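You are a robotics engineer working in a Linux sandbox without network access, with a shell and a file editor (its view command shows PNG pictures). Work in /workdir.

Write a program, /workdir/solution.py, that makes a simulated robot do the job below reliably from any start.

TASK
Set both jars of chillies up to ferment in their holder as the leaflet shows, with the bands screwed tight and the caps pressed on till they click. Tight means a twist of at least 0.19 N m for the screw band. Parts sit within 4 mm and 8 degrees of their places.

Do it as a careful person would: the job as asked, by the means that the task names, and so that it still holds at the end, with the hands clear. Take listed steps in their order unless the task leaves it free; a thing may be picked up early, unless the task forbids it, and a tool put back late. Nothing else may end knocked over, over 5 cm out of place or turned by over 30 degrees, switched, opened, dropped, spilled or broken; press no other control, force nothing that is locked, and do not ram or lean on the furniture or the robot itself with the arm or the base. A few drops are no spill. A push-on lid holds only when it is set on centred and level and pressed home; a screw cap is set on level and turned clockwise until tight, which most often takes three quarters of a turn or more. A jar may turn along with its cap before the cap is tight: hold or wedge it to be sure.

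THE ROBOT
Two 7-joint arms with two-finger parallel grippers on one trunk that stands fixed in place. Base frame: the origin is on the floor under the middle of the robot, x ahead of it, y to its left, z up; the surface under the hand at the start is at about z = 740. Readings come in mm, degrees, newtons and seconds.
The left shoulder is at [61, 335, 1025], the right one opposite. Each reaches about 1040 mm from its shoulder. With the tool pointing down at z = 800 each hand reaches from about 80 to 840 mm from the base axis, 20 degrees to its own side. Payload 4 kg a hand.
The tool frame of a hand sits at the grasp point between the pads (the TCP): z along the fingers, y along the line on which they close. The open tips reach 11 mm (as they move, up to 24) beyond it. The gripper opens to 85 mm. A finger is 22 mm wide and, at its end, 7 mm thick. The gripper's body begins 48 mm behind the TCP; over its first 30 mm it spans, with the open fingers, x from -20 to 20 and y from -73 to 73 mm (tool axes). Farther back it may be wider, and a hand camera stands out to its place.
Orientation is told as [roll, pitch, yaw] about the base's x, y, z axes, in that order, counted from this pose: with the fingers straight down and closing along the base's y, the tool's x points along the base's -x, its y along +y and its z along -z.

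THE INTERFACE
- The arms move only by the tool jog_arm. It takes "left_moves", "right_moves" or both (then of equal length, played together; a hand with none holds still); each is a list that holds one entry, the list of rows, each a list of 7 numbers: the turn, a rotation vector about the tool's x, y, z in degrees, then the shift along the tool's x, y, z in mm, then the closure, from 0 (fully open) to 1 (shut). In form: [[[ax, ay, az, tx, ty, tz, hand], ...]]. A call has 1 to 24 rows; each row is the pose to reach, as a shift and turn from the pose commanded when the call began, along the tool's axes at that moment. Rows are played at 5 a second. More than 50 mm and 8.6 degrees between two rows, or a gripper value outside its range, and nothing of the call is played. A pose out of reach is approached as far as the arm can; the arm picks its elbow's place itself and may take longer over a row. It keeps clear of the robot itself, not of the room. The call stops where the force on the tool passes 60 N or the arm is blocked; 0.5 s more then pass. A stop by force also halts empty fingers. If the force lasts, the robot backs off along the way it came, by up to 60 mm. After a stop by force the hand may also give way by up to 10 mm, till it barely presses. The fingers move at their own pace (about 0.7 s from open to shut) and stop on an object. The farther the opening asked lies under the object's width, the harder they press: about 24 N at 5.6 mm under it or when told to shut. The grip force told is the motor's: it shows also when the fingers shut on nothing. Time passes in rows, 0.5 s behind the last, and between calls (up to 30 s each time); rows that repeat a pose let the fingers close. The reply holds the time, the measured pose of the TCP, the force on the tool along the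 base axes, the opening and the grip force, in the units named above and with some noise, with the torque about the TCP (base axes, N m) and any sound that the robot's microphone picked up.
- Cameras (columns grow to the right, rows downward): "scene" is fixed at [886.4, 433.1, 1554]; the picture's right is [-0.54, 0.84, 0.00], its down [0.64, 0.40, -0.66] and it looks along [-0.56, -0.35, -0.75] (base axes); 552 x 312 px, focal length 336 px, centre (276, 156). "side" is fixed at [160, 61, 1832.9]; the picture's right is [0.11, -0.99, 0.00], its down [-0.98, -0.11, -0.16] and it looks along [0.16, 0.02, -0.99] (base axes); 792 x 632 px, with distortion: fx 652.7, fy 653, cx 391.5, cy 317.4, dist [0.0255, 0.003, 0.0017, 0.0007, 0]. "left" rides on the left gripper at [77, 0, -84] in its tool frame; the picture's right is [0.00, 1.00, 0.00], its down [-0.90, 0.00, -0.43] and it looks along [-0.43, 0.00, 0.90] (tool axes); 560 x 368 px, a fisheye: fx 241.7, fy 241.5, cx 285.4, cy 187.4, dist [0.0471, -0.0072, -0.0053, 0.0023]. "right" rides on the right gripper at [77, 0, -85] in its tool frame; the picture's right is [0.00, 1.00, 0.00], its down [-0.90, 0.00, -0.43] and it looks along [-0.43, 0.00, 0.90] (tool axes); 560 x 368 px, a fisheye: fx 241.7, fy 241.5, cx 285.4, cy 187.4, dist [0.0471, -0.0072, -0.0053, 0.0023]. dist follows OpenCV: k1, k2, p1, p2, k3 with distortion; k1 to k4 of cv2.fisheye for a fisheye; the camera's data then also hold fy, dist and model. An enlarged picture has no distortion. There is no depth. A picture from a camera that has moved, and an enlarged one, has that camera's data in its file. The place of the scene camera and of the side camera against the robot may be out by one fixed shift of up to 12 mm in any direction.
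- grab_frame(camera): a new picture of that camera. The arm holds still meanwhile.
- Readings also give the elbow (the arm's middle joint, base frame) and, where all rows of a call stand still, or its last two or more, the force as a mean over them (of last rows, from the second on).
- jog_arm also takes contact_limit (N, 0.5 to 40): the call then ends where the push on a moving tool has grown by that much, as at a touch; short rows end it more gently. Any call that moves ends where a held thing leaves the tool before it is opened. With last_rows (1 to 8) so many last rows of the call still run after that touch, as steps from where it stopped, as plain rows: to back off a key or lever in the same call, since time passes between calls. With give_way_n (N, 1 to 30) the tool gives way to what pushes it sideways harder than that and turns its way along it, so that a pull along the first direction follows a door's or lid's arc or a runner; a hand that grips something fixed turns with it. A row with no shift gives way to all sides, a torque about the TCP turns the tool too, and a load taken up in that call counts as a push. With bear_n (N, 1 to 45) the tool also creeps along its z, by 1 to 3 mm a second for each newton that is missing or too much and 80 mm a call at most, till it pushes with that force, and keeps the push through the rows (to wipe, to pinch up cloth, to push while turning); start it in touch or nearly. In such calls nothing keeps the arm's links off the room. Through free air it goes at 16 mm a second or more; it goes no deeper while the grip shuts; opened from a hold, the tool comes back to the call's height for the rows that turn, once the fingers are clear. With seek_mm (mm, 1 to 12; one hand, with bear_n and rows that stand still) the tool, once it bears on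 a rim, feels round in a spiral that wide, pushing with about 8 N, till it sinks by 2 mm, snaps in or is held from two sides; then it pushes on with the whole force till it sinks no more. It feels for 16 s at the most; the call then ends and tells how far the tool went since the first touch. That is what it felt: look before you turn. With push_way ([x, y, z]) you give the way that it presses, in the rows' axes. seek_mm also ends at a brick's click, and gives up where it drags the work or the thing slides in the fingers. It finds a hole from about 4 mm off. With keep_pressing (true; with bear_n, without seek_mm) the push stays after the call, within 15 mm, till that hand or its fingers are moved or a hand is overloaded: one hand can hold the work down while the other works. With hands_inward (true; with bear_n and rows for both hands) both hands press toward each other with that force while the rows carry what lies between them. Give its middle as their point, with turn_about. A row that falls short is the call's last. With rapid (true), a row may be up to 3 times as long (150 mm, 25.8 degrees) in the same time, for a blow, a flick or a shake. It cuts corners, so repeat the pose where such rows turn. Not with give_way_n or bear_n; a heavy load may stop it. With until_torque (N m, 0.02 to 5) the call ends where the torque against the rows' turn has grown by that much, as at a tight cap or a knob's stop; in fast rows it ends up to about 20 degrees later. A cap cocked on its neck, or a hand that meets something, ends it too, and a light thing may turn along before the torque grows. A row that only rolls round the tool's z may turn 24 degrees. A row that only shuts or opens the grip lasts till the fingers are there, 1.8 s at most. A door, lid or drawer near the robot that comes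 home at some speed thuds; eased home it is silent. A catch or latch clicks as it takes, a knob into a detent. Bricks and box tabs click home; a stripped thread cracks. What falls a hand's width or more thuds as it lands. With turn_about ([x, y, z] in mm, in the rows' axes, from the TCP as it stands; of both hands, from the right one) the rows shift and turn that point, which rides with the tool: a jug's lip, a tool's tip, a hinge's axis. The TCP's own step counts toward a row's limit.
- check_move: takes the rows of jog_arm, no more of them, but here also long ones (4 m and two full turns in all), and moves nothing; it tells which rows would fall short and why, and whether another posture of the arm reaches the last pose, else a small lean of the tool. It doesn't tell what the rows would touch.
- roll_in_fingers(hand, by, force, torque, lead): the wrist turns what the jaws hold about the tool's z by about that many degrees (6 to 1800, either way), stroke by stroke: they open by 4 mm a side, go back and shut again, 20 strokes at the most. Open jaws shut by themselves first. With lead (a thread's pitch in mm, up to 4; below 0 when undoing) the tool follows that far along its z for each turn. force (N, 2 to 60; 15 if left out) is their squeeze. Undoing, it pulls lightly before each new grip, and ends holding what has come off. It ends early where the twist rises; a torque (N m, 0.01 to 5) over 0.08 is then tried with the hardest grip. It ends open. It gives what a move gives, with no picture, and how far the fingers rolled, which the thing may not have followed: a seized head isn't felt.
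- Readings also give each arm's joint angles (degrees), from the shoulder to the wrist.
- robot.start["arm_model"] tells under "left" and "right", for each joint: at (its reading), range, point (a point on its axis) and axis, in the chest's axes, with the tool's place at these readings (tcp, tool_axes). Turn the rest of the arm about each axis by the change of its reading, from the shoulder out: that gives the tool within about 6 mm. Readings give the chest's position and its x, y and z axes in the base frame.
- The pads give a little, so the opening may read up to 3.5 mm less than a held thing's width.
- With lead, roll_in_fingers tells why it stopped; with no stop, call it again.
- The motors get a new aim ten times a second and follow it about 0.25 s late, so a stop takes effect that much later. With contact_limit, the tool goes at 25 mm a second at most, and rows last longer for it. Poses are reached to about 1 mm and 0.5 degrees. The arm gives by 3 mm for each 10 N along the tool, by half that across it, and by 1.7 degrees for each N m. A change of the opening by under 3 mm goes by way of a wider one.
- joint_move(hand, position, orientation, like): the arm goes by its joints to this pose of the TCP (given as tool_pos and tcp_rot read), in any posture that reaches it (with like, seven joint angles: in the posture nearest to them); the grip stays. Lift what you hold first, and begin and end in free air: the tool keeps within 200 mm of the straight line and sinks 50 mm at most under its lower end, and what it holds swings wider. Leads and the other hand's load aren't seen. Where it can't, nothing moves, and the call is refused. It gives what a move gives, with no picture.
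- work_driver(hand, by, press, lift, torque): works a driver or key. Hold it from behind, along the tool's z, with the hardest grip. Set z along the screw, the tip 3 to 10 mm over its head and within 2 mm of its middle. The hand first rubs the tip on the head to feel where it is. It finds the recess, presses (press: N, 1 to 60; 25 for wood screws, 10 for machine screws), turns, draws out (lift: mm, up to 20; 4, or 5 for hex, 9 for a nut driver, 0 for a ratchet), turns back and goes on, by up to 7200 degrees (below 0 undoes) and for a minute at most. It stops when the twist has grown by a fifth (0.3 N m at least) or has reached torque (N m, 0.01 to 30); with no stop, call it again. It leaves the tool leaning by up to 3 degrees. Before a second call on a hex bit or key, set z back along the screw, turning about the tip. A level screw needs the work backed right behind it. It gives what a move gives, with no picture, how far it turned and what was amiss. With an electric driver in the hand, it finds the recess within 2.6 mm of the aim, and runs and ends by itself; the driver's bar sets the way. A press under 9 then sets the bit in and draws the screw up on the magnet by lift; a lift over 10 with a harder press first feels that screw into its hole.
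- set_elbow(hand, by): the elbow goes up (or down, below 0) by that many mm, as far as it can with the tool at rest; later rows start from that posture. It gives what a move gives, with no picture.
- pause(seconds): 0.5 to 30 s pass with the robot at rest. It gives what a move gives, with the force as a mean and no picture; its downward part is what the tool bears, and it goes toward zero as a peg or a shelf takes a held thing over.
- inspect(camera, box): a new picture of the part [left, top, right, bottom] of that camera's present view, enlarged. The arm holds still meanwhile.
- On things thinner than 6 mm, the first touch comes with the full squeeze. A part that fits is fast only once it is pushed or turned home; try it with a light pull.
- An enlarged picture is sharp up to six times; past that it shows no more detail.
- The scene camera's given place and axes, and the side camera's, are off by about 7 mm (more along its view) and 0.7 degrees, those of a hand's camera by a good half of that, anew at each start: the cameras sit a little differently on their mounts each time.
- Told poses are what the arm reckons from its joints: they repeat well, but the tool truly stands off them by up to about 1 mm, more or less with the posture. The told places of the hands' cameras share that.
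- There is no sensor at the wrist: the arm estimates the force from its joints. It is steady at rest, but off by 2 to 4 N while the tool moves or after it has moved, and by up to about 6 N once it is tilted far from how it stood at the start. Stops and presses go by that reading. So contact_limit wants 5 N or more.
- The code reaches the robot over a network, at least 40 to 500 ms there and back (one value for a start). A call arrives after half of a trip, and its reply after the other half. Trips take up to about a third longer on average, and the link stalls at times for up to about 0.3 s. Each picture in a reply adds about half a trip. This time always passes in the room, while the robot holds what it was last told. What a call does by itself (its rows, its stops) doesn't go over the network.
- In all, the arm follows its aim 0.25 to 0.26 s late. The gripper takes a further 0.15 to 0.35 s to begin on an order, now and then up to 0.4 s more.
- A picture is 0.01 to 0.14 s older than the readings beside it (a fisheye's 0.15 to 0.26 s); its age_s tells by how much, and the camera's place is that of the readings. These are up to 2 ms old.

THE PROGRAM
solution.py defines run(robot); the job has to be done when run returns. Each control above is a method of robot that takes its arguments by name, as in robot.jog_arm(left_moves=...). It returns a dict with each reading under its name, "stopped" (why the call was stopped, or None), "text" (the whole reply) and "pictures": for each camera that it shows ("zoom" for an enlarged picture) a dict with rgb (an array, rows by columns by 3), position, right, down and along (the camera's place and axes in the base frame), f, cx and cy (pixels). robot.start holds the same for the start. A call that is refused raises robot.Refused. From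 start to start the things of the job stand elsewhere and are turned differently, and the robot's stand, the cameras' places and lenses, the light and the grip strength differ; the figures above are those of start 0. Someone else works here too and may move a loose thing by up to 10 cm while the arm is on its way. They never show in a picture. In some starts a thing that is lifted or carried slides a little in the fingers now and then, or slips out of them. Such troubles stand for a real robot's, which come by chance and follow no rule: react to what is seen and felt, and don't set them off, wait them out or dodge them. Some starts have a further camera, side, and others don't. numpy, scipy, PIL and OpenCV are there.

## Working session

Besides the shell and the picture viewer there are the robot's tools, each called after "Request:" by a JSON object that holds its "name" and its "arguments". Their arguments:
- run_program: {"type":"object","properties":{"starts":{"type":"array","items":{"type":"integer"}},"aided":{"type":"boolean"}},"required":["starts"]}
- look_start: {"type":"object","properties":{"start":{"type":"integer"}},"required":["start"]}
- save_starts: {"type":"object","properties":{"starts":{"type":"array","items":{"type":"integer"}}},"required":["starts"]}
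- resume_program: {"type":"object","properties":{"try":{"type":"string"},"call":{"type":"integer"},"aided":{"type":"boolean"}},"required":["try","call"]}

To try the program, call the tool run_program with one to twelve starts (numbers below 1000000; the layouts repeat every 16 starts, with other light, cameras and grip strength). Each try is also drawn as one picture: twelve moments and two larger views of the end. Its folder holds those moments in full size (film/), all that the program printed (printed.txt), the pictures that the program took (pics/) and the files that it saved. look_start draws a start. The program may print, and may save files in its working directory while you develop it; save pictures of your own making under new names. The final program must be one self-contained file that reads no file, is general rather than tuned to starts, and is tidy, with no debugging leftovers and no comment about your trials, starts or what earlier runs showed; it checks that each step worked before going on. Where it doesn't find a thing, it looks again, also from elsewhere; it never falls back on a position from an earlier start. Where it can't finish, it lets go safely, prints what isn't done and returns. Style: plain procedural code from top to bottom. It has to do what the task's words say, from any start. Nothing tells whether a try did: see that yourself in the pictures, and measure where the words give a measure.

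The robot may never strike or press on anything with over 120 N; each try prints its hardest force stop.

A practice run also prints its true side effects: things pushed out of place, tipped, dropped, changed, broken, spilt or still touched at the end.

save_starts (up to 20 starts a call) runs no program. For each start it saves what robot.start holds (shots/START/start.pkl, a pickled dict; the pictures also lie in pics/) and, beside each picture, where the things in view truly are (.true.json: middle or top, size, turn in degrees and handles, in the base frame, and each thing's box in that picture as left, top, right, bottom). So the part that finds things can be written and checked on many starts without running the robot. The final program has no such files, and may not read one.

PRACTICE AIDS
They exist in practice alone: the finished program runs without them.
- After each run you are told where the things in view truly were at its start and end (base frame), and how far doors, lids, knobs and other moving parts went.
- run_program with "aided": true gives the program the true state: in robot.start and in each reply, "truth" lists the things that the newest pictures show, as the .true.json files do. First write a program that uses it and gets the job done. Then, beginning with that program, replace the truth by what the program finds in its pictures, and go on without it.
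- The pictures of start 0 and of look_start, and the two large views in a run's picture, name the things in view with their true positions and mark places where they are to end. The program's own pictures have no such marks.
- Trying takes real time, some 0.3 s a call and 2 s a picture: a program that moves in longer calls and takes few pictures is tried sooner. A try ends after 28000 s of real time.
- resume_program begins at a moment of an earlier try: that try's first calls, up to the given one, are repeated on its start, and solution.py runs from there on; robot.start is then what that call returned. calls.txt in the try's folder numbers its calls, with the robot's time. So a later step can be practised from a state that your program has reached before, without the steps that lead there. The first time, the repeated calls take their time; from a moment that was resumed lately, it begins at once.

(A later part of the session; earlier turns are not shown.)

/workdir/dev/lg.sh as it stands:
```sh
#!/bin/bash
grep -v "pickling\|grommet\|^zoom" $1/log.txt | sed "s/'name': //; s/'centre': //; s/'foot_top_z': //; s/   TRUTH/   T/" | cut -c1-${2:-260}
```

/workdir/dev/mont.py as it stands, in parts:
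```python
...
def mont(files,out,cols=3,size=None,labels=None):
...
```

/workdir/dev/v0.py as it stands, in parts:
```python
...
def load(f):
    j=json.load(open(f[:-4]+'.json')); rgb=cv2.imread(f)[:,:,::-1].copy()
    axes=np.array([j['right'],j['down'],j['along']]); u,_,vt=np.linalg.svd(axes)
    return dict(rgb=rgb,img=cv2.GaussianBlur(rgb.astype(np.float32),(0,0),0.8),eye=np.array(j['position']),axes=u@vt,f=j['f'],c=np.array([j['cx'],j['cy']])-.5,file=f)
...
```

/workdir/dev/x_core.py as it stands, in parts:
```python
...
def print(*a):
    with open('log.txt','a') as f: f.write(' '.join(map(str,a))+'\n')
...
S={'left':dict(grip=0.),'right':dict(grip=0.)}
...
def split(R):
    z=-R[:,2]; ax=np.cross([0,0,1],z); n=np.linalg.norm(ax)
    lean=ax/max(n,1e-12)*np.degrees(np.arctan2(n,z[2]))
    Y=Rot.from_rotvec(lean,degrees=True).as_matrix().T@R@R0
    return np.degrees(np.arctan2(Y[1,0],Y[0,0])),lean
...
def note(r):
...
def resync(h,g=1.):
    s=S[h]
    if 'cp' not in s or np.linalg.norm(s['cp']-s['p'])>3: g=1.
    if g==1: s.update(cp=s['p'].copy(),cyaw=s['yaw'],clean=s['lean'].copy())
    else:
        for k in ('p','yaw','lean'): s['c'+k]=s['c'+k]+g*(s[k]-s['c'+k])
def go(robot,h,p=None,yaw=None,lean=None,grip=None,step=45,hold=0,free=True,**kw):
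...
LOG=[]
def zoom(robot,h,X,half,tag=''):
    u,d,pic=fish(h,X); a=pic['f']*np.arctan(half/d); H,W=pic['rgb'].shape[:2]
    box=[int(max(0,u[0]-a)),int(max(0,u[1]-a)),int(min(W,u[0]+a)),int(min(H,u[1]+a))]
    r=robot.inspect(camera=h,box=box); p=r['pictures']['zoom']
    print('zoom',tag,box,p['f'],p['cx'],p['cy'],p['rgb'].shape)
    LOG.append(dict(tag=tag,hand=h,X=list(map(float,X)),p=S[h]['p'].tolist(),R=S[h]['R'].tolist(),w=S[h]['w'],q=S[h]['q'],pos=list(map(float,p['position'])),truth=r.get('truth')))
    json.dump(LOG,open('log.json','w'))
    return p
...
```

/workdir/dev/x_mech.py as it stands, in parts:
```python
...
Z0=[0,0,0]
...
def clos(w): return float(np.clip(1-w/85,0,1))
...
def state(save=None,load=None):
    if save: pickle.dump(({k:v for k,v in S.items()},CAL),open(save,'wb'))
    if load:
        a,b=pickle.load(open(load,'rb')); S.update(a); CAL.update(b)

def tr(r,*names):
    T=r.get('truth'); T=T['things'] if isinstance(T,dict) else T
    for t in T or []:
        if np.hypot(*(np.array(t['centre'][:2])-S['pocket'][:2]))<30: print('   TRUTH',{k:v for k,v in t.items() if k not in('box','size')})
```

Request:
{"name": "resume_program", "arguments": {"try": "010_start30", "call": 105, "aided": true}}

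```text
start 30: the program ran to its end; ended at 203 s after 33 calls; force stops 0; side effects: none; picture: runs/011_start30/film.png
truly, at the start (base frame, mm): red chilli jar middle [394.0, 282.0, 800.0], turned 159.0 degrees; pickling weight middle [476.0, 306.0, 763.0], turned -106.0 degrees; grommet lid middle [671.0, 470.0, 762.0], turned 174.0 degrees; airlock cup middle [337.0, 172.0, 773.0], turned -156.0 degrees; airlock bell middle [672.0, 83.0, 768.0], turned -10.0 degrees; green chilli jar middle [430.0, -23.0, 800.0], turned 0.0 degrees; pickling weight middle [576.0, -177.0, 763.0], turned -15.0 degrees; grommet lid middle [427.0, -228.0, 762.0], turned 62.0 degrees; airlock cup middle [615.0, 285.0, 783.0], turned -15.0 degrees; airlock bell middle [511.0, -101.0, 768.0], turned 131.0 degrees; screw band middle [579.0, 438.0, 758.0], turned 40.0 degrees; airlock cap middle [419.0, 459.0, 756.0], turned 31.0 degrees; screw band middle [642.0, -256.0, 758.0], turned 151.0 degrees; airlock cap middle [580.0, -61.0, 756.0], turned -34.0 degrees; blue prep board middle [520.0, 110.0, 753.0], turned -90.0 degrees; jar holder middle [570.0, 110.0, 765.0], turned -90.0 degrees
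truly, at the end (base frame, mm): red chilli jar middle [572.0, 165.0, 812.0], turned 72.0 degrees; pickling weight middle [571.0, 164.0, 845.0], turned 169.0 degrees; grommet lid middle [572.0, 164.0, 868.0], turned 84.0 degrees; airlock cup middle [337.0, 172.0, 773.0], turned -156.0 degrees; airlock bell middle [672.0, 83.0, 768.0], turned -10.0 degrees; green chilli jar middle [430.0, -23.0, 800.0], turned 0.0 degrees; pickling weight middle [576.0, -177.0, 763.0], turned -16.0 degrees; grommet lid middle [427.0, -228.0, 762.0], turned 62.0 degrees; airlock cup middle [615.0, 285.0, 783.0], turned -15.0 degrees; airlock bell middle [511.0, -101.0, 768.0], turned 131.0 degrees; screw band middle [572.0, 165.0, 860.0], turned 97.0 degrees; airlock cap middle [419.0, 459.0, 756.0], turned 31.0 degrees; screw band middle [642.0, -256.0, 758.0], turned 151.0 degrees; airlock cap middle [580.0, -61.0, 756.0], turned -34.0 degrees; jar holder middle [571.0, 110.0, 765.0], turned -90.0 degrees; blue prep board middle [520.0, 110.0, 753.0], turned -90.0 degrees
```

```bash
cd /workdir; dev/lg.sh $(ls -d runs/* | tail -1)
```

```text
go [569.1 163.3 871.8] left [569.1 163.3 871.8] yaw -160.3 [-0.1  0.1] q7 -44.0 F [0.5, 1.6, -0.5] T [-0.3, 0.06, 0.15] w 72.5 0.0 t 165.8 
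go [569.6 163.2 896.8] left [570.3 162.7 896.8] yaw -60.0 [0.  0.1] q7 -130.0 F [0.3, 0.8, -0.7] T [-0.27, 0.07, -0.03] w 72.5 0.0 t 168.9 
go [569.8 163.  896.8] left [570.2 162.9 896.8] yaw -60.0 [0.  0.1] q7 -129.9 F [0.8, 0.6, -1.2] T [-0.22, 0.11, 0.05] w 41.7 0.0 t 170.7 
go [569.6 163.2 881.8] left [570.1 163.1 889.9] yaw -60.0 [0.  0.1] q7 -129.8 F [-0.3, 1.4, 0.7] T [-0.27, -0.05, 0.07] w 41.7 0.1 t 172.3 ["stopped in row 6 (left hand): the force on the tool changed by as much as was asked; the commanded pose now lies on the
   T {'red chilli jar', [571.0, 164.0, 812.0], 'yaw': 145.0, 'tilt': 0, [762.0, 862.0]}
   T {'screw band', [571.0, 164.0, 860.0], 'yaw': 175.0, 'tilt': 0, [851.0, 868.0]}
go [570.1 163.1 889.9] left [571.3 162.4 889. ] yaw -60.1 [-0.2 -0.1] q7 -129.4 F [-4.4, 2.4, 23.4] T [-0.58, 0.43, 0.0] w 43.7 3.6 t 175.3 
   T {'red chilli jar', [571.0, 164.0, 812.0], 'yaw': 145.0, 'tilt': 0, [762.0, 862.0]}
   T {'screw band', [571.0, 164.0, 860.0], 'yaw': 175.0, 'tilt': 0, [851.0, 868.0]}
go [571.3 162.4 889. ] left [571.2 159.6 889. ] yaw -83.5 [-0.7 -0.1] q7 -109.1 F [-2.0, -1.8, 19.1] T [-0.34, 0.47, -0.04] w 41.7 4.1 t 177.2 
   T {'red chilli jar', [571.0, 166.0, 812.0], 'yaw': 138.0, 'tilt': 0, [762.0, 862.0]}
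   T {'screw band', [571.0, 166.0, 860.0], 'yaw': 167.0, 'tilt': 0, [851.0, 868.0]}
go [571.2 159.6 889. ] left [570.1 158.9 886.8] yaw -108.1 [-0.8 -0.4] q7 -88.1 F [-5.9, -3.1, 21.0] T [-0.35, 0.24, 0.08] w 43.1 7.2 t 179.5 
   T {'red chilli jar', [571.0, 166.0, 812.0], 'yaw': 138.0, 'tilt': 0, [762.0, 862.0]}
   T {'screw band', [571.0, 166.0, 860.0], 'yaw': 167.0, 'tilt': 0, [851.0, 868.0]}
go [570.1 158.9 886.8] left [568.1 159.1 887. ] yaw -131.6 [-0.6  0.1] q7 -68.0 F [-6.8, -2.1, 19.7] T [-0.25, 0.58, 0.28] w 43.1 6.7 t 181.4 
   T {'red chilli jar', [571.0, 166.0, 812.0], 'yaw': 124.0, 'tilt': 0, [762.0, 862.0]}
   T {'screw band', [571.0, 166.0, 860.0], 'yaw': 152.0, 'tilt': 0, [851.0, 868.0]}
go [568.1 159.1 887. ] left [568.1 158.7 886.3] yaw -131.9 [-0.6  0.2] q7 -67.7 F [-9.6, -0.9, 29.7] T [-0.2, 0.7, 0.16] w 44.5 11.6 t 183.9 
   T {'red chilli jar', [571.0, 166.0, 812.0], 'yaw': 124.0, 'tilt': 0, [762.0, 862.0]}
   T {'screw band', [571.0, 166.0, 860.0], 'yaw': 152.0, 'tilt': 0, [851.0, 868.0]}
go [568.1 158.7 886.3] left [567.1 160.5 886.3] yaw -155.6 [-0.6  0.3] q7 -47.2 F [-11.5, 2.0, 29.1] T [-0.33, 0.61, 0.38] w 44.8 12.2 t 185.7 
   T {'red chilli jar', [572.0, 166.0, 812.0], 'yaw': 123.0, 'tilt': 0, [762.0, 862.0]}
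   T {'screw band', [572.0, 166.0, 860.0], 'yaw': 149.0, 'tilt': 0, [851.0, 868.0]}
go [567.1 160.5 886.3] left [569.1 160.8 885.6] yaw -179.8 [ 0.  -0.2] q7 -27.0 F [-9.5, 0.8, 28.8] T [0.17, 0.15, 0.03] w 44.0 9.9 t 187.6 
   T {'red chilli jar', [571.0, 166.0, 812.0], 'yaw': 123.0, 'tilt': 0, [762.0, 862.0]}
   T {'screw band', [572.0, 166.0, 860.0], 'yaw': 148.0, 'tilt': 0, [851.0, 868.0]}
go [569.1 160.8 885.6] left [571.  164.8 882.9] yaw -203.4 [ 0.3 -0.7] q7 -6.7 F [-5.7, 6.3, 29.1] T [-0.07, 0.25, 0.24] w 45.1 11.7 t 189.5 
   T {'red chilli jar', [572.0, 166.0, 812.0], 'yaw': 122.0, 'tilt': 0, [762.0, 862.0]}
   T {'screw band', [572.0, 165.0, 860.0], 'yaw': 148.0, 'tilt': 0, [851.0, 868.0]}
go [571.  164.8 882.9] left [571.1 164.4 882.4] yaw -203.5 [ 0.1 -0.7] q7 -6.6 F [-9.0, 8.6, 40.8] T [-0.16, 0.39, 0.18] w 46.5 16.7 t 191.9 
   T {'red chilli jar', [572.0, 165.0, 812.0], 'yaw': 122.0, 'tilt': 0, [762.0, 862.0]}
   T {'screw band', [572.0, 165.0, 860.0], 'yaw': 148.0, 'tilt': 0, [851.0, 868.0]}
go [571.1 164.4 882.4] left [572.6 163.1 882.2] yaw -227.4 [-0.  -0.7] q7 14.0 F [-6.7, 4.9, 37.1] T [-0.22, 0.27, 0.22] w 47.9 16.7 t 194.3 
   T {'red chilli jar', [572.0, 165.0, 812.0], 'yaw': 113.0, 'tilt': 0, [762.0, 862.0]}
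   T {'screw band', [572.0, 165.0, 860.0], 'yaw': 139.0, 'tilt': 0, [851.0, 868.0]}
go [572.6 163.1 882.2] left [571.9 162.2 882.6] yaw -251.3 [ 0.  -0.6] q7 34.4 F [-9.6, 6.2, 39.3] T [-0.49, 0.0, 0.17] w 47.6 16.3 t 196.7 
   T {'red chilli jar', [572.0, 165.0, 812.0], 'yaw': 92.0, 'tilt': 0, [762.0, 862.0]}
   T {'screw band', [572.0, 165.0, 860.0], 'yaw': 117.0, 'tilt': 0, [851.0, 868.0]}
go [571.9 162.2 882.6] left [571.2 162.2 882.6] yaw -275.1 [-0.1 -0.7] q7 55.0 F [-8.2, 3.1, 40.0] T [0.32, 0.33, 0.41] w 47.9 17.8 t 198.6 
   T {'red chilli jar', [572.0, 165.0, 812.0], 'yaw': 70.0, 'tilt': 0, [762.0, 862.0]}
   T {'screw band', [572.0, 165.0, 860.0], 'yaw': 95.0, 'tilt': 0, [851.0, 868.0]}
go [571.2 162.2 882.6] left [570.9 163.  884.6] yaw -276.0 [-0.1  0. ] q7 56.3 F [1.5, 0.4, 3.1] T [0.12, -0.01, -0.12] w 44.5 0.1 t 201.7 
   T {'red chilli jar', [572.0, 165.0, 812.0], 'yaw': 70.0, 'tilt': 0, [762.0, 862.0]}
   T {'screw band', [571.0, 165.0, 860.0], 'yaw': 95.0, 'tilt': 0, [851.0, 868.0]}
go [570.9 163.  924.6] left [570.3 161.4 923.6] yaw -276.0 [-0.2  0.1] q7 57.8 F [-0.9, 1.0, 0.1] T [-0.24, -0.11, -0.05] w 41.2 0.0 t 202.8 ['stopped in row 1 (left hand): the held thing left the tool; the commanded pose is now the measured one']
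   T {'red chilli jar', [572.0, 165.0, 812.0], 'yaw': 72.0, 'tilt': 0, [762.0, 862.0]}
   T {'screw band', [572.0, 165.0, 860.0], 'yaw': 97.0, 'tilt': 0, [851.0, 868.0]}
```

```bash
cd /workdir; cat > dev/x_run.py <<'EOF'
def run(robot):
    state(load='/workdir/runs/010_start30/state.pkl'); note(robot.start); h='left'; resync(h)
    c=S[h]['p'].copy(); c[:2]=[569.6,163.2]
    def see(): zoom(robot,'left',[*c[:2],860],70,'w'); tr(LOG[-1])
    go(robot,h,grip=clos(72),hold=2)
    go(robot,h,c+[0,0,160],-170,Z0)
    g='right'; resync(g); P=np.array([c[0]-10,c[1],815]); L=[0,-52,0]
    go(robot,g,[400,0,1050],-200,Z0); go(robot,g,[400,60,1000],0,Z0)
    go(robot,g,P+[-70,0,70],0,L,grip=0); go(robot,g,P,step=10); go(robot,g,P)
    go(robot,g,grip=1,hold=3); see()
    go(robot,h,c+[0,0,30]); go(robot,h,c,step=10); go(robot,h,c); go(robot,h,grip=1,hold=3); see()
    robot.grab_frame(camera='scene')
    state(save='state.pkl')
    for i in range(16):
        go(robot,h,yaw=S[h]['cyaw']-(1.5 if i<10 else 4),hold=2,free=False); r=S['last']; print('     right T',r['right_wrist_torque'],r['right_tcp_rot']); see()
    go(robot,h,grip=clos(72),hold=2); see()
EOF
cat dev/v0.py dev/x_core.py dev/x_mech.py dev/x_run.py > solution.py
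```

```text
(no output)
```

Request:
{"name": "resume_program", "arguments": {"try": "010_start30", "call": 105, "aided": true}}

```text
start 30: the program ran to its end; ended at 211 s after 50 calls; force stops 0; side effects: fj jar0 is still touched; picture: runs/012_start30/film.png
truly, at the start (base frame, mm): red chilli jar middle [394.0, 282.0, 800.0], turned 159.0 degrees; pickling weight middle [476.0, 306.0, 763.0], turned -106.0 degrees; grommet lid middle [671.0, 470.0, 762.0], turned 174.0 degrees; airlock cup middle [337.0, 172.0, 773.0], turned -156.0 degrees; airlock bell middle [672.0, 83.0, 768.0], turned -10.0 degrees; green chilli jar middle [430.0, -23.0, 800.0], turned 0.0 degrees; pickling weight middle [576.0, -177.0, 763.0], turned -15.0 degrees; grommet lid middle [427.0, -228.0, 762.0], turned 62.0 degrees; airlock cup middle [615.0, 285.0, 783.0], turned -15.0 degrees; airlock bell middle [511.0, -101.0, 768.0], turned 131.0 degrees; screw band middle [579.0, 438.0, 758.0], turned 40.0 degrees; airlock cap middle [419.0, 459.0, 756.0], turned 31.0 degrees; screw band middle [642.0, -256.0, 758.0], turned 151.0 degrees; airlock cap middle [580.0, -61.0, 756.0], turned -34.0 degrees; blue prep board middle [520.0, 110.0, 753.0], turned -90.0 degrees; jar holder middle [570.0, 110.0, 765.0], turned -90.0 degrees
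truly, at the end (base frame, mm): red chilli jar middle [571.0, 164.0, 812.0], turned 134.0 degrees; pickling weight middle [572.0, 164.0, 845.0], turned -129.0 degrees; grommet lid middle [572.0, 164.0, 868.0], turned 147.0 degrees; airlock cup middle [337.0, 172.0, 773.0], turned -156.0 degrees; airlock bell middle [672.0, 83.0, 768.0], turned -10.0 degrees; green chilli jar middle [430.0, -23.0, 800.0], turned 0.0 degrees; pickling weight middle [576.0, -177.0, 763.0], turned -16.0 degrees; grommet lid middle [427.0, -228.0, 762.0], turned 62.0 degrees; airlock cup middle [615.0, 285.0, 783.0], turned -15.0 degrees; airlock bell middle [511.0, -101.0, 768.0], turned 131.0 degrees; screw band middle [572.0, 164.0, 860.0], turned 155.0 degrees; airlock cap middle [419.0, 459.0, 756.0], turned 31.0 degrees; screw band middle [642.0, -256.0, 758.0], turned 151.0 degrees; airlock cap middle [580.0, -61.0, 756.0], turned -34.0 degrees; jar holder middle [570.0, 110.0, 765.0], turned -90.0 degrees; blue prep board middle [520.0, 110.0, 753.0], turned -90.0 degrees
```

```bash
cd /workdir; dev/lg.sh $(ls -d runs/* | tail -1) 400
```

```text
go [569.1 163.3 871.8] left [569.1 163.3 871.8] yaw -160.3 [-0.1  0.1] q7 -44.0 F [0.5, 1.6, -0.5] T [-0.3, 0.06, 0.15] w 72.5 0.0 t 165.8 
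go [ 569.6  163.2 1031.8] left [ 570.3  163.9 1032.1] yaw -170.0 [-0.2  0.3] q7 -32.9 F [0.9, -0.6, -0.2] T [0.05, 0.16, 0.01] w 72.5 0.0 t 167.1 
go [ 400.    0. 1050.] right [ 400.3   -0.2 1050.1] yaw -199.9 [0.1 0.2] q7 -66.9 F [0.1, -0.7, 0.1] T [0.02, 0.11, -0.09] w 85.1 0.1 t 170.9 
go [ 400.   60. 1000.] right [ 399.5   57.9 1001.8] yaw -8.0 [-0.  -0.1] q7 100.4 F [-1.7, -1.4, -0.9] T [0.15, -0.35, -0.07] w 85.1 0.1 t 176.2 
go [ 400.   60. 1000.] right [ 400.4   59.7 1000.5] yaw -0.1 [ 0.1 -0.2] q7 107.3 F [-0.3, -1.8, 0.0] T [0.05, -0.09, -0.02] w 85.1 0.0 t 177.0 
go [489.6 163.2 885. ] right [489.5 163.  884.7] yaw -0.2 [ -0.3 -52. ] q7 53.4 F [-1.3, -2.0, 1.4] T [0.11, 0.27, 0.48] w 85.1 0.0 t 179.1 
go [559.6 163.2 815. ] right [560.1 162.9 815.3] yaw -0.1 [ -0.2 -52. ] q7 52.1 F [-1.8, -1.2, 0.6] T [-0.03, 0.09, 0.29] w 85.1 0.1 t 181.7 
go [559.6 163.2 815. ] right [560.1 162.9 815.4] yaw -0.2 [ -0.3 -52. ] q7 52.1 F [-2.7, -1.3, 0.3] T [0.02, 0.01, 0.31] w 85.1 0.0 t 182.4 
go [559.6 163.2 815. ] right [559.4 163.8 815.6] yaw 0.0 [  0. -52.] q7 51.9 F [-3.2, 1.1, 0.7] T [-0.09, 0.13, 0.2] w 57.7 39.8 t 184.5 
   T {'red chilli jar', [571.0, 164.0, 812.0], 'yaw': 145.0, 'tilt': 0, [762.0, 862.0]}
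   T {'screw band', [571.0, 164.0, 860.0], 'yaw': 175.0, 'tilt': 0, [851.0, 868.0]}
go [569.6 163.2 901.8] left [570.  163.6 901.6] yaw -170.0 [-0.   0.2] q7 -35.3 F [1.3, 1.6, -2.6] T [-0.3, 0.16, 0.08] w 72.5 0.0 t 185.7 
go [569.6 163.2 871.8] left [569.7 162.7 871. ] yaw -170.0 [-0.1  0.1] q7 -35.8 F [0.1, -0.5, -0.9] T [-0.03, -0.01, -0.08] w 72.5 0.1 t 186.9 
go [569.6 163.2 871.8] left [569.8 162.6 871.4] yaw -170.0 [-0.1  0.1] q7 -35.8 F [-0.2, -0.7, -1.1] T [0.03, -0.01, -0.06] w 72.5 0.0 t 187.6 
go [569.6 163.2 871.8] left [569.9 163.1 871.7] yaw -170.0 [-0.1  0.1] q7 -35.8 F [1.3, -0.5, -0.6] T [-0.13, 0.22, -0.13] w 55.2 40.8 t 189.6 
   T {'red chilli jar', [571.0, 164.0, 812.0], 'yaw': 145.0, 'tilt': 0, [762.0, 862.0]}
   T {'screw band', [571.0, 164.0, 860.0], 'yaw': 175.0, 'tilt': 0, [851.0, 868.0]}
go [569.6 163.2 871.8] left [569.9 163.1 871.8] yaw -171.0 [-0.   0.1] q7 -35.0 F [1.0, 0.4, -0.2] T [-0.19, 0.17, 0.25] w 55.2 40.1 t 190.9 
     right T [0.06, -0.01, -0.03] [0.0, -52.0, -0.4]
   T {'red chilli jar', [571.0, 164.0, 812.0], 'yaw': 144.0, 'tilt': 0, [762.0, 862.0]}
   T {'screw band', [571.0, 164.0, 860.0], 'yaw': 174.0, 'tilt': 0, [851.0, 868.0]}
go [569.6 163.2 871.8] left [569.9 163.  871.8] yaw -172.5 [-0.   0.1] q7 -33.7 F [0.8, 1.0, 0.7] T [-0.33, 0.37, 0.32] w 55.2 40.8 t 192.1 
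     right T [0.07, -0.07, -0.16] [0.1, -52.0, -0.6]
   T {'red chilli jar', [571.0, 164.0, 812.0], 'yaw': 144.0, 'tilt': 0, [762.0, 862.0]}
   T {'screw band', [571.0, 164.0, 860.0], 'yaw': 173.0, 'tilt': 0, [851.0, 868.0]}
go [569.6 163.2 871.8] left [569.9 163.  871.8] yaw -173.6 [-0.   0.1] q7 -32.8 F [1.3, 0.9, -0.7] T [-0.25, 0.27, 0.42] w 55.2 40.3 t 193.4 
     right T [-0.03, 0.0, -0.15] [0.1, -52.0, -0.8]
   T {'red chilli jar', [571.0, 164.0, 812.0], 'yaw': 144.0, 'tilt': 0, [762.0, 862.0]}
   T {'screw band', [571.0, 164.0, 860.0], 'yaw': 172.0, 'tilt': 0, [851.0, 868.0]}
go [569.6 163.2 871.8] left [569.8 163.  871.7] yaw -174.8 [-0.   0.1] q7 -31.7 F [0.8, 0.1, -1.0] T [-0.07, 0.06, 0.63] w 55.2 40.4 t 194.6 
     right T [-0.1, 0.15, -0.29] [0.1, -51.9, -0.9]
   T {'red chilli jar', [571.0, 164.0, 812.0], 'yaw': 144.0, 'tilt': 0, [762.0, 862.0]}
   T {'screw band', [571.0, 164.0, 860.0], 'yaw': 170.0, 'tilt': 0, [851.0, 868.0]}
go [569.6 163.2 871.8] left [569.8 163.  871.7] yaw -176.3 [-0.   0.1] q7 -30.5 F [-0.7, 1.0, -0.7] T [-0.64, 0.05, 0.47] w 55.2 40.4 t 195.9 
     right T [0.51, -0.13, -0.07] [0.1, -51.9, -1.2]
   T {'red chilli jar', [571.0, 164.0, 812.0], 'yaw': 144.0, 'tilt': 0, [762.0, 862.0]}
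   T {'screw band', [571.0, 164.0, 860.0], 'yaw': 169.0, 'tilt': 0, [851.0, 868.0]}
go [569.6 163.2 871.8] left [569.8 163.  871.8] yaw -177.6 [ 0. -0.] q7 -29.4 F [-1.5, 0.5, -1.7] T [-0.14, -0.34, 0.79] w 55.2 40.7 t 197.1 
     right T [-0.02, 0.13, -0.37] [0.1, -51.9, -1.3]
   T {'red chilli jar', [571.0, 164.0, 812.0], 'yaw': 143.0, 'tilt': 0, [762.0, 862.0]}
   T {'screw band', [571.0, 164.0, 860.0], 'yaw': 168.0, 'tilt': 0, [851.0, 868.0]}
go [569.6 163.2 871.8] left [569.8 163.1 871.8] yaw -178.7 [ 0. -0.] q7 -28.4 F [-1.3, -0.6, -2.4] T [-0.03, -0.24, 0.81] w 55.2 40.5 t 198.4 
     right T [0.14, 0.11, -0.43] [0.1, -51.9, -1.3]
   T {'red chilli jar', [571.0, 164.0, 812.0], 'yaw': 142.0, 'tilt': 0, [762.0, 862.0]}
   T {'screw band', [571.0, 164.0, 860.0], 'yaw': 166.0, 'tilt': 0, [851.0, 868.0]}
go [569.6 163.2 871.8] left [570.1 163.4 871.8] yaw -181.2 [0.1 0.1] q7 -26.3 F [-0.2, -0.2, -1.9] T [0.05, -0.09, 0.42] w 55.2 40.0 t 199.7 
     right T [0.02, 0.02, -0.03] [-0.2, -51.8, -0.4]
   T {'red chilli jar', [571.0, 164.0, 812.0], 'yaw': 140.0, 'tilt': 0, [762.0, 862.0]}
   T {'screw band', [571.0, 164.0, 860.0], 'yaw': 164.0, 'tilt': 0, [851.0, 868.0]}
go [569.6 163.2 871.8] left [570.1 163.4 871.8] yaw -182.4 [0.1 0.1] q7 -25.2 F [0.3, -0.8, -0.9] T [-0.01, 0.07, 0.32] w 55.2 40.1 t 201.0 
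     right T [0.06, -0.05, 0.04] [-0.2, -51.8, -0.4]
   T {'red chilli jar', [571.0, 164.0, 812.0], 'yaw': 139.0, 'tilt': 0, [762.0, 862.0]}
   T {'screw band', [571.0, 164.0, 860.0], 'yaw': 163.0, 'tilt': 0, [851.0, 868.0]}
go [569.6 163.2 871.8] left [570.2 163.3 871.9] yaw -184.1 [0.3 0.2] q7 -23.8 F [0.2, -0.3, -0.6] T [-0.2, 0.01, 0.26] w 55.2 40.3 t 202.2 
     right T [0.33, 0.09, 0.07] [-0.2, -51.8, -0.4]
   T {'red chilli jar', [571.0, 164.0, 812.0], 'yaw': 137.0, 'tilt': 0, [762.0, 863.0]}
   T {'screw band', [571.0, 164.0, 860.0], 'yaw': 161.0, 'tilt': 0, [851.0, 868.0]}
go [569.6 163.2 871.8] left [570.4 163.4 871.8] yaw -187.4 [0.2 0.2] q7 -21.0 F [0.8, -1.4, 0.2] T [-0.07, -0.07, 0.62] w 55.2 40.2 t 203.5 
     right T [0.35, 0.2, -0.39] [-0.1, -51.9, -1.2]
   T {'red chilli jar', [571.0, 164.0, 812.0], 'yaw': 134.0, 'tilt': 0, [762.0, 862.0]}
   T {'screw band', [571.0, 164.0, 860.0], 'yaw': 158.0, 'tilt': 0, [851.0, 868.0]}
go [569.6 163.2 871.8] left [570.3 163.6 871.9] yaw -190.9 [0.  0.2] q7 -17.8 F [2.6, 1.6, -1.8] T [-0.12, 0.01, 1.13] w 55.2 40.8 t 204.7 
     right T [0.16, 0.2, -0.8] [0.7, -52.1, -2.3]
   T {'red chilli jar', [571.0, 164.0, 812.0], 'yaw': 132.0, 'tilt': 0, [762.0, 862.0]}
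   T {'screw band', [572.0, 164.0, 860.0], 'yaw': 155.0, 'tilt': 0, [851.0, 868.0]}
go [569.6 163.2 871.8] left [569.5 163.7 871.9] yaw -194.8 [0.1 0.3] q7 -14.5 F [-0.4, 2.6, -2.3] T [-0.08, -0.05, 1.18] w 55.7 40.9 t 205.9 
     right T [0.38, 0.12, -0.73] [0.8, -52.0, -2.5]
   T {'red chilli jar', [571.0, 164.0, 812.0], 'yaw': 132.0, 'tilt': 1, [762.0, 863.0]}
   T {'screw band', [572.0, 164.0, 860.0], 'yaw': 153.0, 'tilt': 1, [851.0, 868.0]}
go [569.6 163.2 871.8] left [570.2 163.6 871.7] yaw -199.3 [-0.2 -0.2] q7 -10.6 F [1.3, 1.5, -1.7] T [-0.15, 0.12, 0.85] w 56.3 40.8 t 207.2 
     right T [0.66, -0.04, -0.44] [0.8, -52.0, -2.2]
   T {'red chilli jar', [571.0, 164.0, 812.0], 'yaw': 132.0, 'tilt': 1, [762.0, 863.0]}
   T {'screw band', [572.0, 164.0, 860.0], 'yaw': 153.0, 'tilt': 1, [851.0, 869.0]}
go [569.6 163.2 871.8] left [569.7 163.8 871.6] yaw -203.5 [-0.1 -0.2] q7 -7.1 F [0.1, 4.2, -0.1] T [-0.45, 0.2, 0.7] w 56.8 40.6 t 208.4 
     right T [0.78, -0.1, -0.31] [0.9, -51.8, -2.0]
   T {'red chilli jar', [571.0, 164.0, 812.0], 'yaw': 132.0, 'tilt': 1, [762.0, 863.0]}
   T {'screw band', [572.0, 164.0, 860.0], 'yaw': 153.0, 'tilt': 1, [851.0, 869.0]}
go [569.6 163.2 871.8] left [569.7 164.  871.6] yaw -207.7 [-0.1 -0.2] q7 -3.5 F [-0.6, 0.8, -0.8] T [-0.08, 0.02, 0.56] w 56.8 41.3 t 209.7 
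     right T [0.51, 0.09, -0.24] [0.7, -51.9, -1.7]
   T {'red chilli jar', [571.0, 164.0, 812.0], 'yaw': 133.0, 'tilt': 1, [762.0, 863.0]}
   T {'screw band', [572.0, 164.0, 860.0], 'yaw': 154.0, 'tilt': 1, [851.0, 869.0]}
go [569.6 163.2 871.8] left [569.7 162.8 872.2] yaw -208.7 [-0.2 -0.1] q7 -2.6 F [-1.3, -0.4, -1.5] T [-0.07, -0.2, -0.04] w 72.0 0.1 t 211.3 
   T {'red chilli jar', [571.0, 164.0, 812.0], 'yaw': 134.0, 'tilt': 1, [762.0, 863.0]}
   T {'screw band', [572.0, 164.0, 860.0], 'yaw': 155.0, 'tilt': 1, [851.0, 869.0]}
```

```bash
cd /workdir; cat dev/mont.py; python3 - <<'EOF'
import json,glob
for d in ['runs/004_start0','runs/005_start10']:
    L=json.load(open(d+'/log.json')); F=sorted(glob.glob(d+'/pics/*zoom.png'))
    for l,f in zip(L,F): print(f.split('/')[-1],l['tag'],l['hand'],[round(a) for a in l['X']],[round(a) for a in l['p']],round(json.load(open(f[:-4]+'.json'))['f']))
    break
EOF
```

```text
import sys
from PIL import Image, ImageDraw
def mont(files,out,cols=3,size=None,labels=None):
    ims=[Image.open(f).convert('RGB') if isinstance(f,str) else Image.fromarray(f) for f in files]
    if size: ims=[im.resize((size,int(im.height*size/im.width)),Image.LANCZOS) for im in ims]
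    w=max(i.width for i in ims); h=max(i.height for i in ims)
    W=Image.new('RGB',(w*cols,h*((len(ims)+cols-1)//cols)))
    d=ImageDraw.Draw(W)
    for i,im in enumerate(ims):
        W.paste(im,((i%cols)*w,(i//cols)*h))
        l=labels[i] if labels else (files[i].split('/')[-1] if isinstance(files[i],str) else str(i))
        d.rectangle([(i%cols)*w,(i//cols)*h,(i%cols)*w+6*len(l)+4,(i//cols)*h+12],fill=(0,0,0))
        d.text(((i%cols)*w+2,(i//cols)*h),l,fill=(255,255,0))
    W.save(out)
if __name__=='__main__':
    mont(sys.argv[4:],sys.argv[1],int(sys.argv[2]),int(sys.argv[3]) or None)
005_zoom.png first left [520, 60, 780] [450, 100, 1100] 337
007_zoom.png calib left [470, 60, 780] [470, 96, 1005] 691
010_zoom.png calib left [470, 60, 780] [469, 59, 907] 448
012_zoom.png calib left [470, 60, 780] [470, 61, 907] 450
015_zoom.png calib left [470, 60, 780] [470, 60, 907] 450
017_zoom.png calib left [470, 60, 780] [470, 24, 1006] 696
019_zoom.png calib left [470, 60, 780] [426, 60, 924] 508
022_zoom.png survey left [420, 160, 755] [420, 138, 1067] 401
024_zoom.png survey left [420, 360, 755] [419, 339, 1067] 404
028_zoom.png red chilli jar left [574, 419, 800] [574, 420, 930] 808
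030_zoom.png airlock cup left [296, 355, 783] [295, 354, 885] 1104
034_zoom.png grommet lid left [392, 280, 762] [392, 280, 885] 1200
036_zoom.png screw band left [292, 249, 758] [291, 250, 884] 1232
038_zoom.png pickling weight left [516, 245, 763] [516, 244, 885] 1194
041_zoom.png airlock cap left [275, 174, 756] [274, 174, 884] 1234
046_zoom.png calib right [470, 60, 780] [469, 96, 1003] 687
048_zoom.png calib right [470, 60, 780] [471, 59, 908] 449
050_zoom.png calib right [470, 60, 780] [470, 60, 906] 450
053_zoom.png calib right [470, 60, 780] [470, 61, 908] 449
055_zoom.png calib right [470, 60, 780] [470, 23, 1005] 697
057_zoom.png calib right [470, 60, 780] [427, 61, 924] 507
060_zoom.png survey right [420, -40, 755] [420, -20, 1066] 401
062_zoom.png survey right [420, -240, 755] [420, -219, 1067] 401
066_zoom.png grommet lid right [302, -276, 762] [302, -276, 885] 1200
068_zoom.png airlock cap right [564, -264, 756] [564, -264, 885] 1234
072_zoom.png green chilli jar right [547, -173, 800] [547, -173, 930] 809
074_zoom.png screw band right [341, -168, 758] [340, -168, 886] 1233
076_zoom.png airlock bell right [238, -145, 750] [238, -145, 885] 1269
079_zoom.png pickling weight right [242, -85, 758] [242, -84, 884] 1222
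081_zoom.png airlock bell right [302, -46, 768] [303, -46, 885] 1178
083_zoom.png airlock cup right [291, 38, 783] [290, 38, 886] 1108
```

```bash
cd /workdir; python3 dev/mont.py /tmp/m.png 3 0 runs/004_start0/pics/{005,022,024,060,062}_zoom.png runs/004_start0/pics/007_zoom.png; python3 dev/mont.py /tmp/m2.png 4 400 runs/004_start0/pics/{028,030,034,036,038,041,076,081}_zoom.png
```

```text
(no output)
```

View /tmp/m.png

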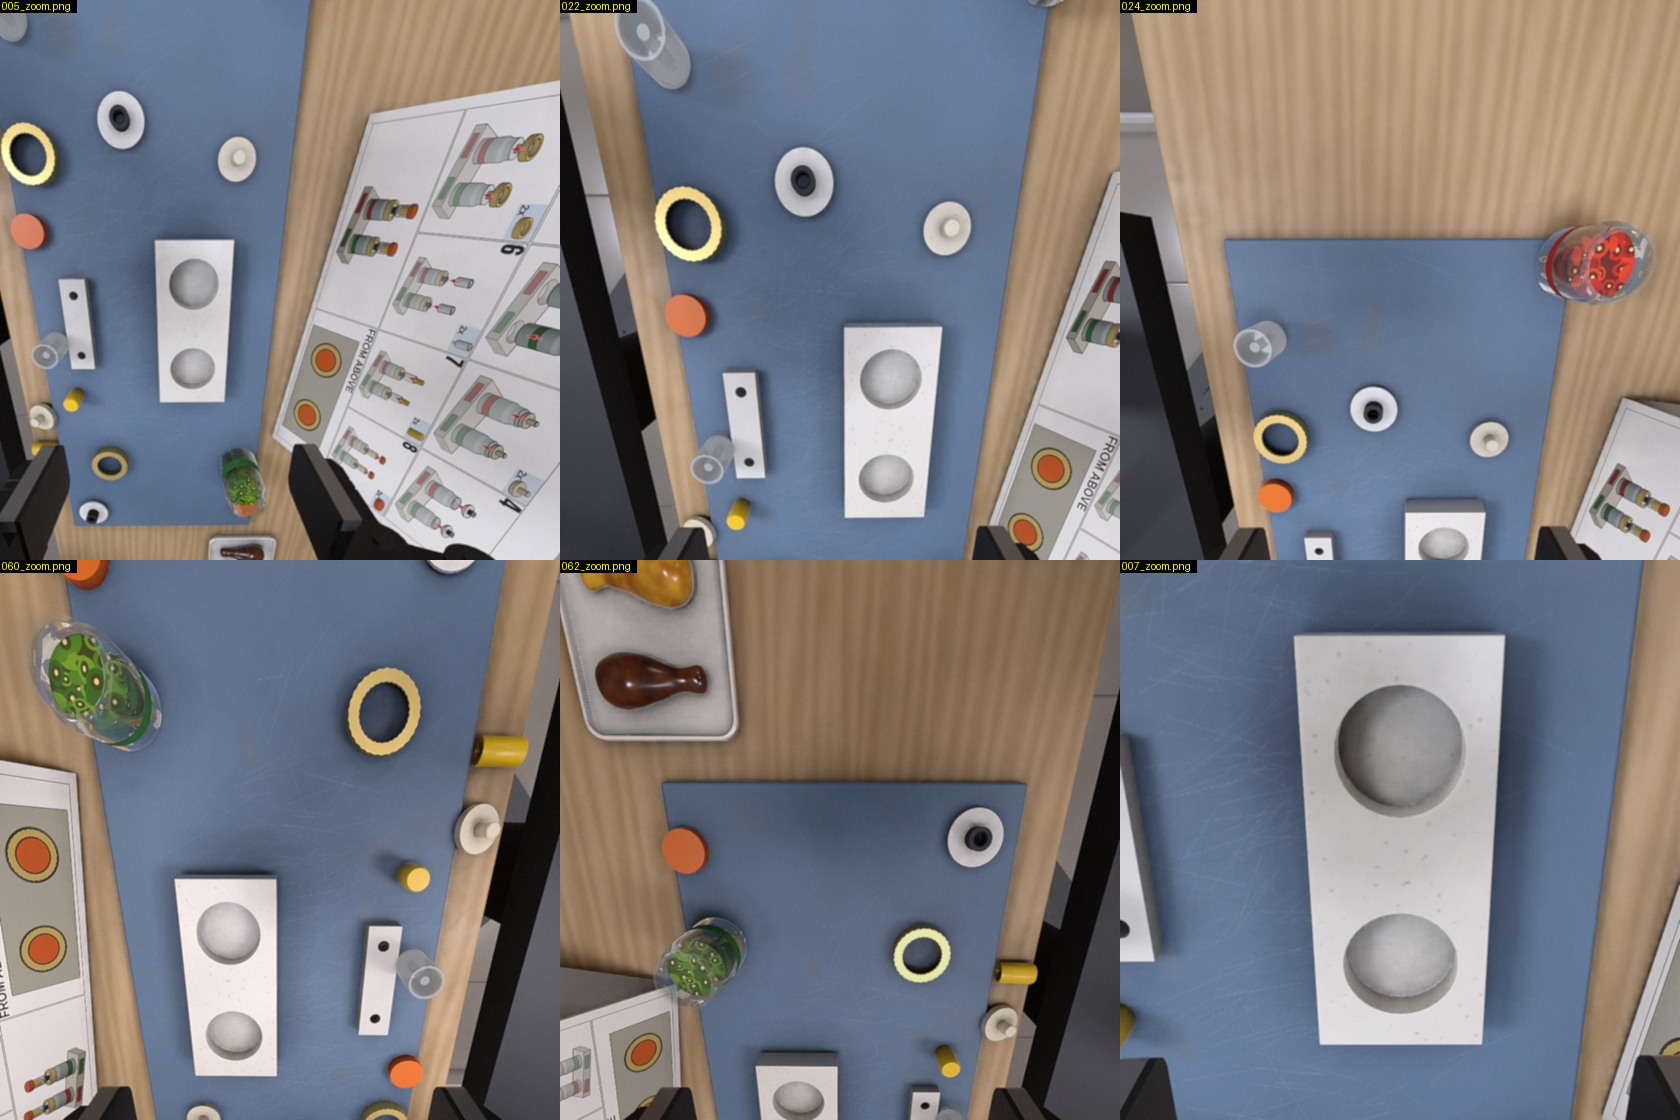

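View /tmp/m2.png

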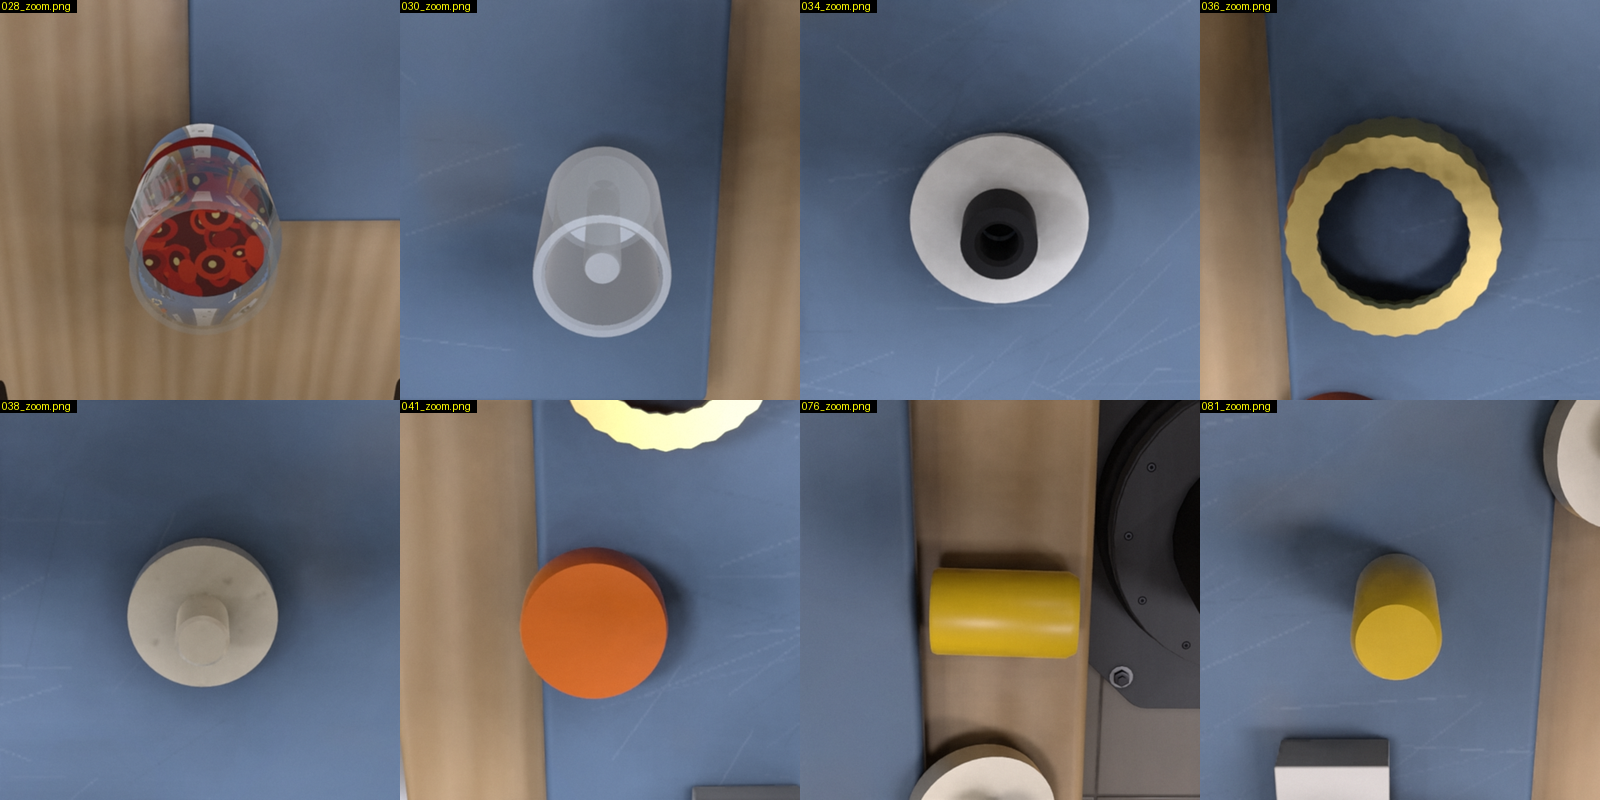

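```bash
cd /workdir; python3 - <<'EOF'
import json,glob,sys
sys.path.insert(0,'dev')
from mont import mont
fs=[];ls=[]
for d in sorted(glob.glob('runs/00[45]_*'))[1:]:
    L=json.load(open(d+'/log.json')); F=sorted(glob.glob(d+'/pics/*zoom.png'))
    s=[f for l,f in zip(L,F) if l['tag']=='survey']
    fs+=[s[0],s[2]]; ls+=[d[5:]]*2
mont(fs,'/tmp/m.png',6,320,ls)
EOF
```

```text
(no output)
```

View /tmp/m.png

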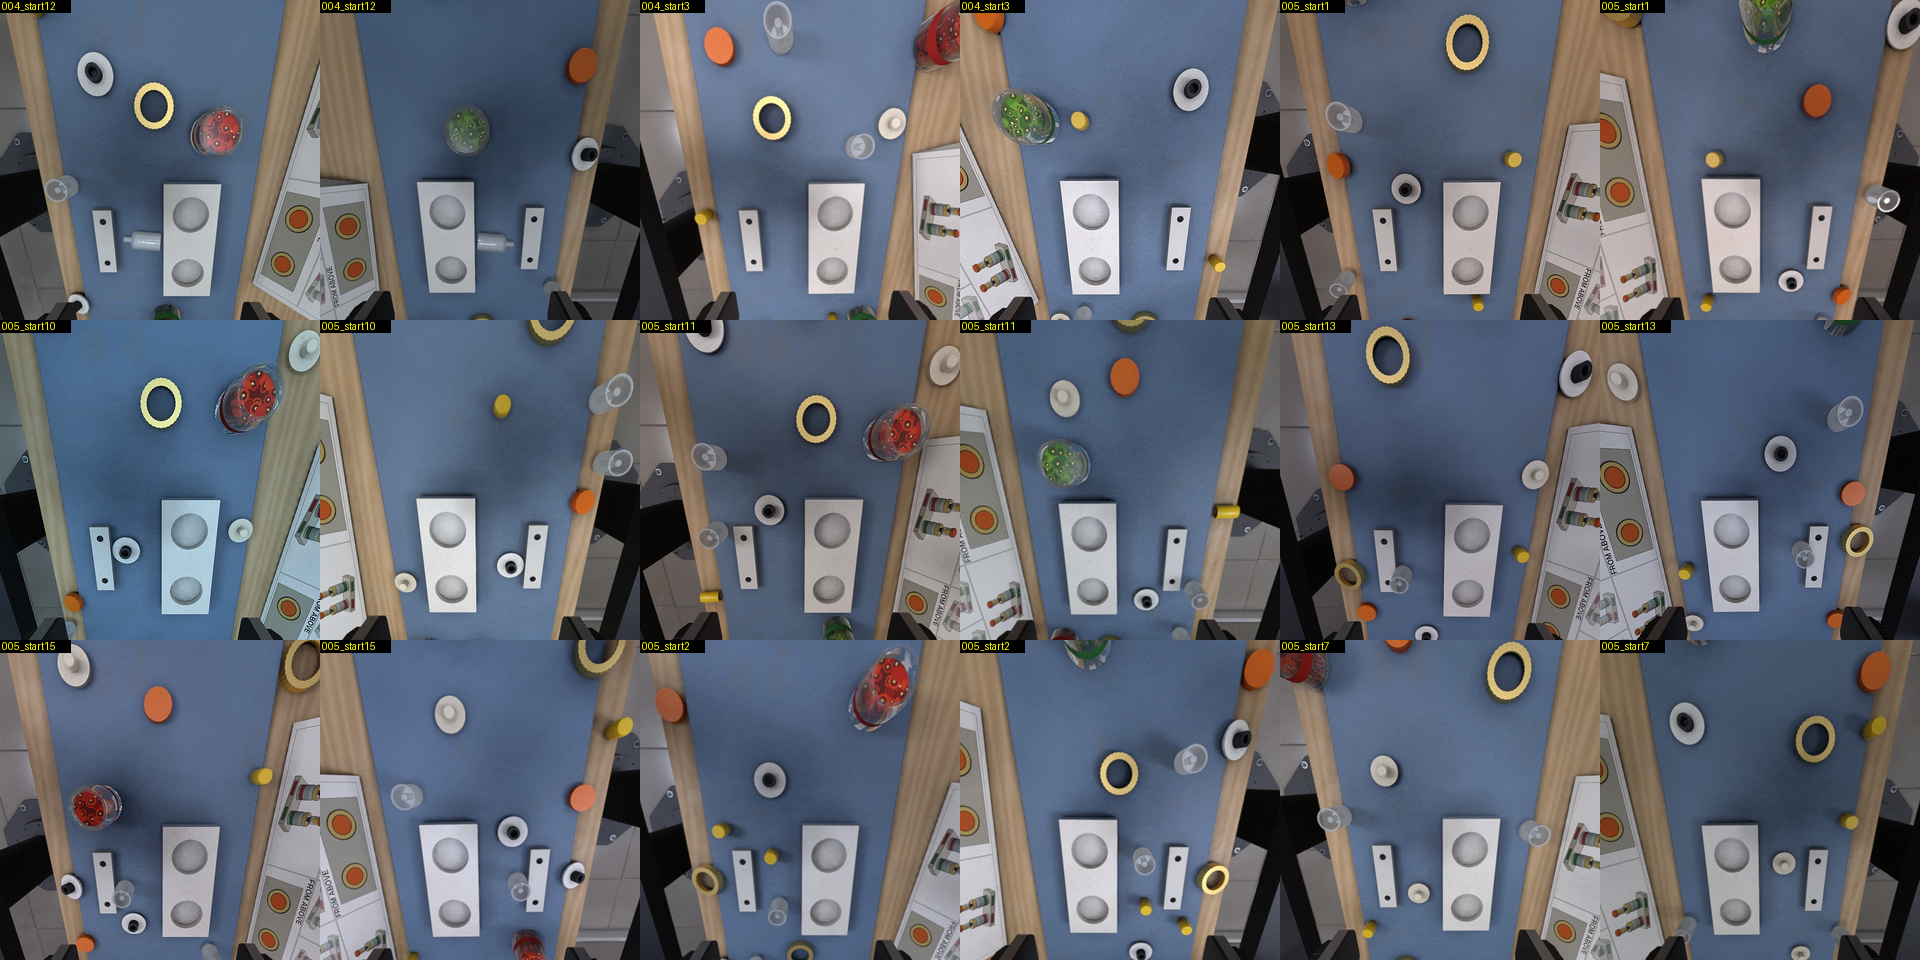

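```bash
cd /workdir; python3 - <<'EOF'
import json,glob,sys
sys.path.insert(0,'dev')
from mont import mont
fs=[];ls=[]
for d in ['runs/004_start3','runs/005_start7','runs/005_start10','runs/005_start15']:
    L=json.load(open(d+'/log.json')); F=sorted(glob.glob(d+'/pics/*zoom.png'))
    s=[f for l,f in zip(L,F) if l['tag'].endswith('jar')]
    fs+=s; ls+=[d[5:]]*len(s)
d='runs/008_start30'
L=json.load(open(d+'/log.json')); F=sorted(glob.glob(d+'/pics/*zoom.png'))
s=[(f,l['tag']) for l,f in zip(L,F) if 'jar' in l['tag'] or l['tag']=='placed weight']
fs+=[a for a,b in s]; ls+=[b for a,b in s]
mont(fs,'/tmp/m.png',4,450,ls)
EOF
```

```text
(no output)
```

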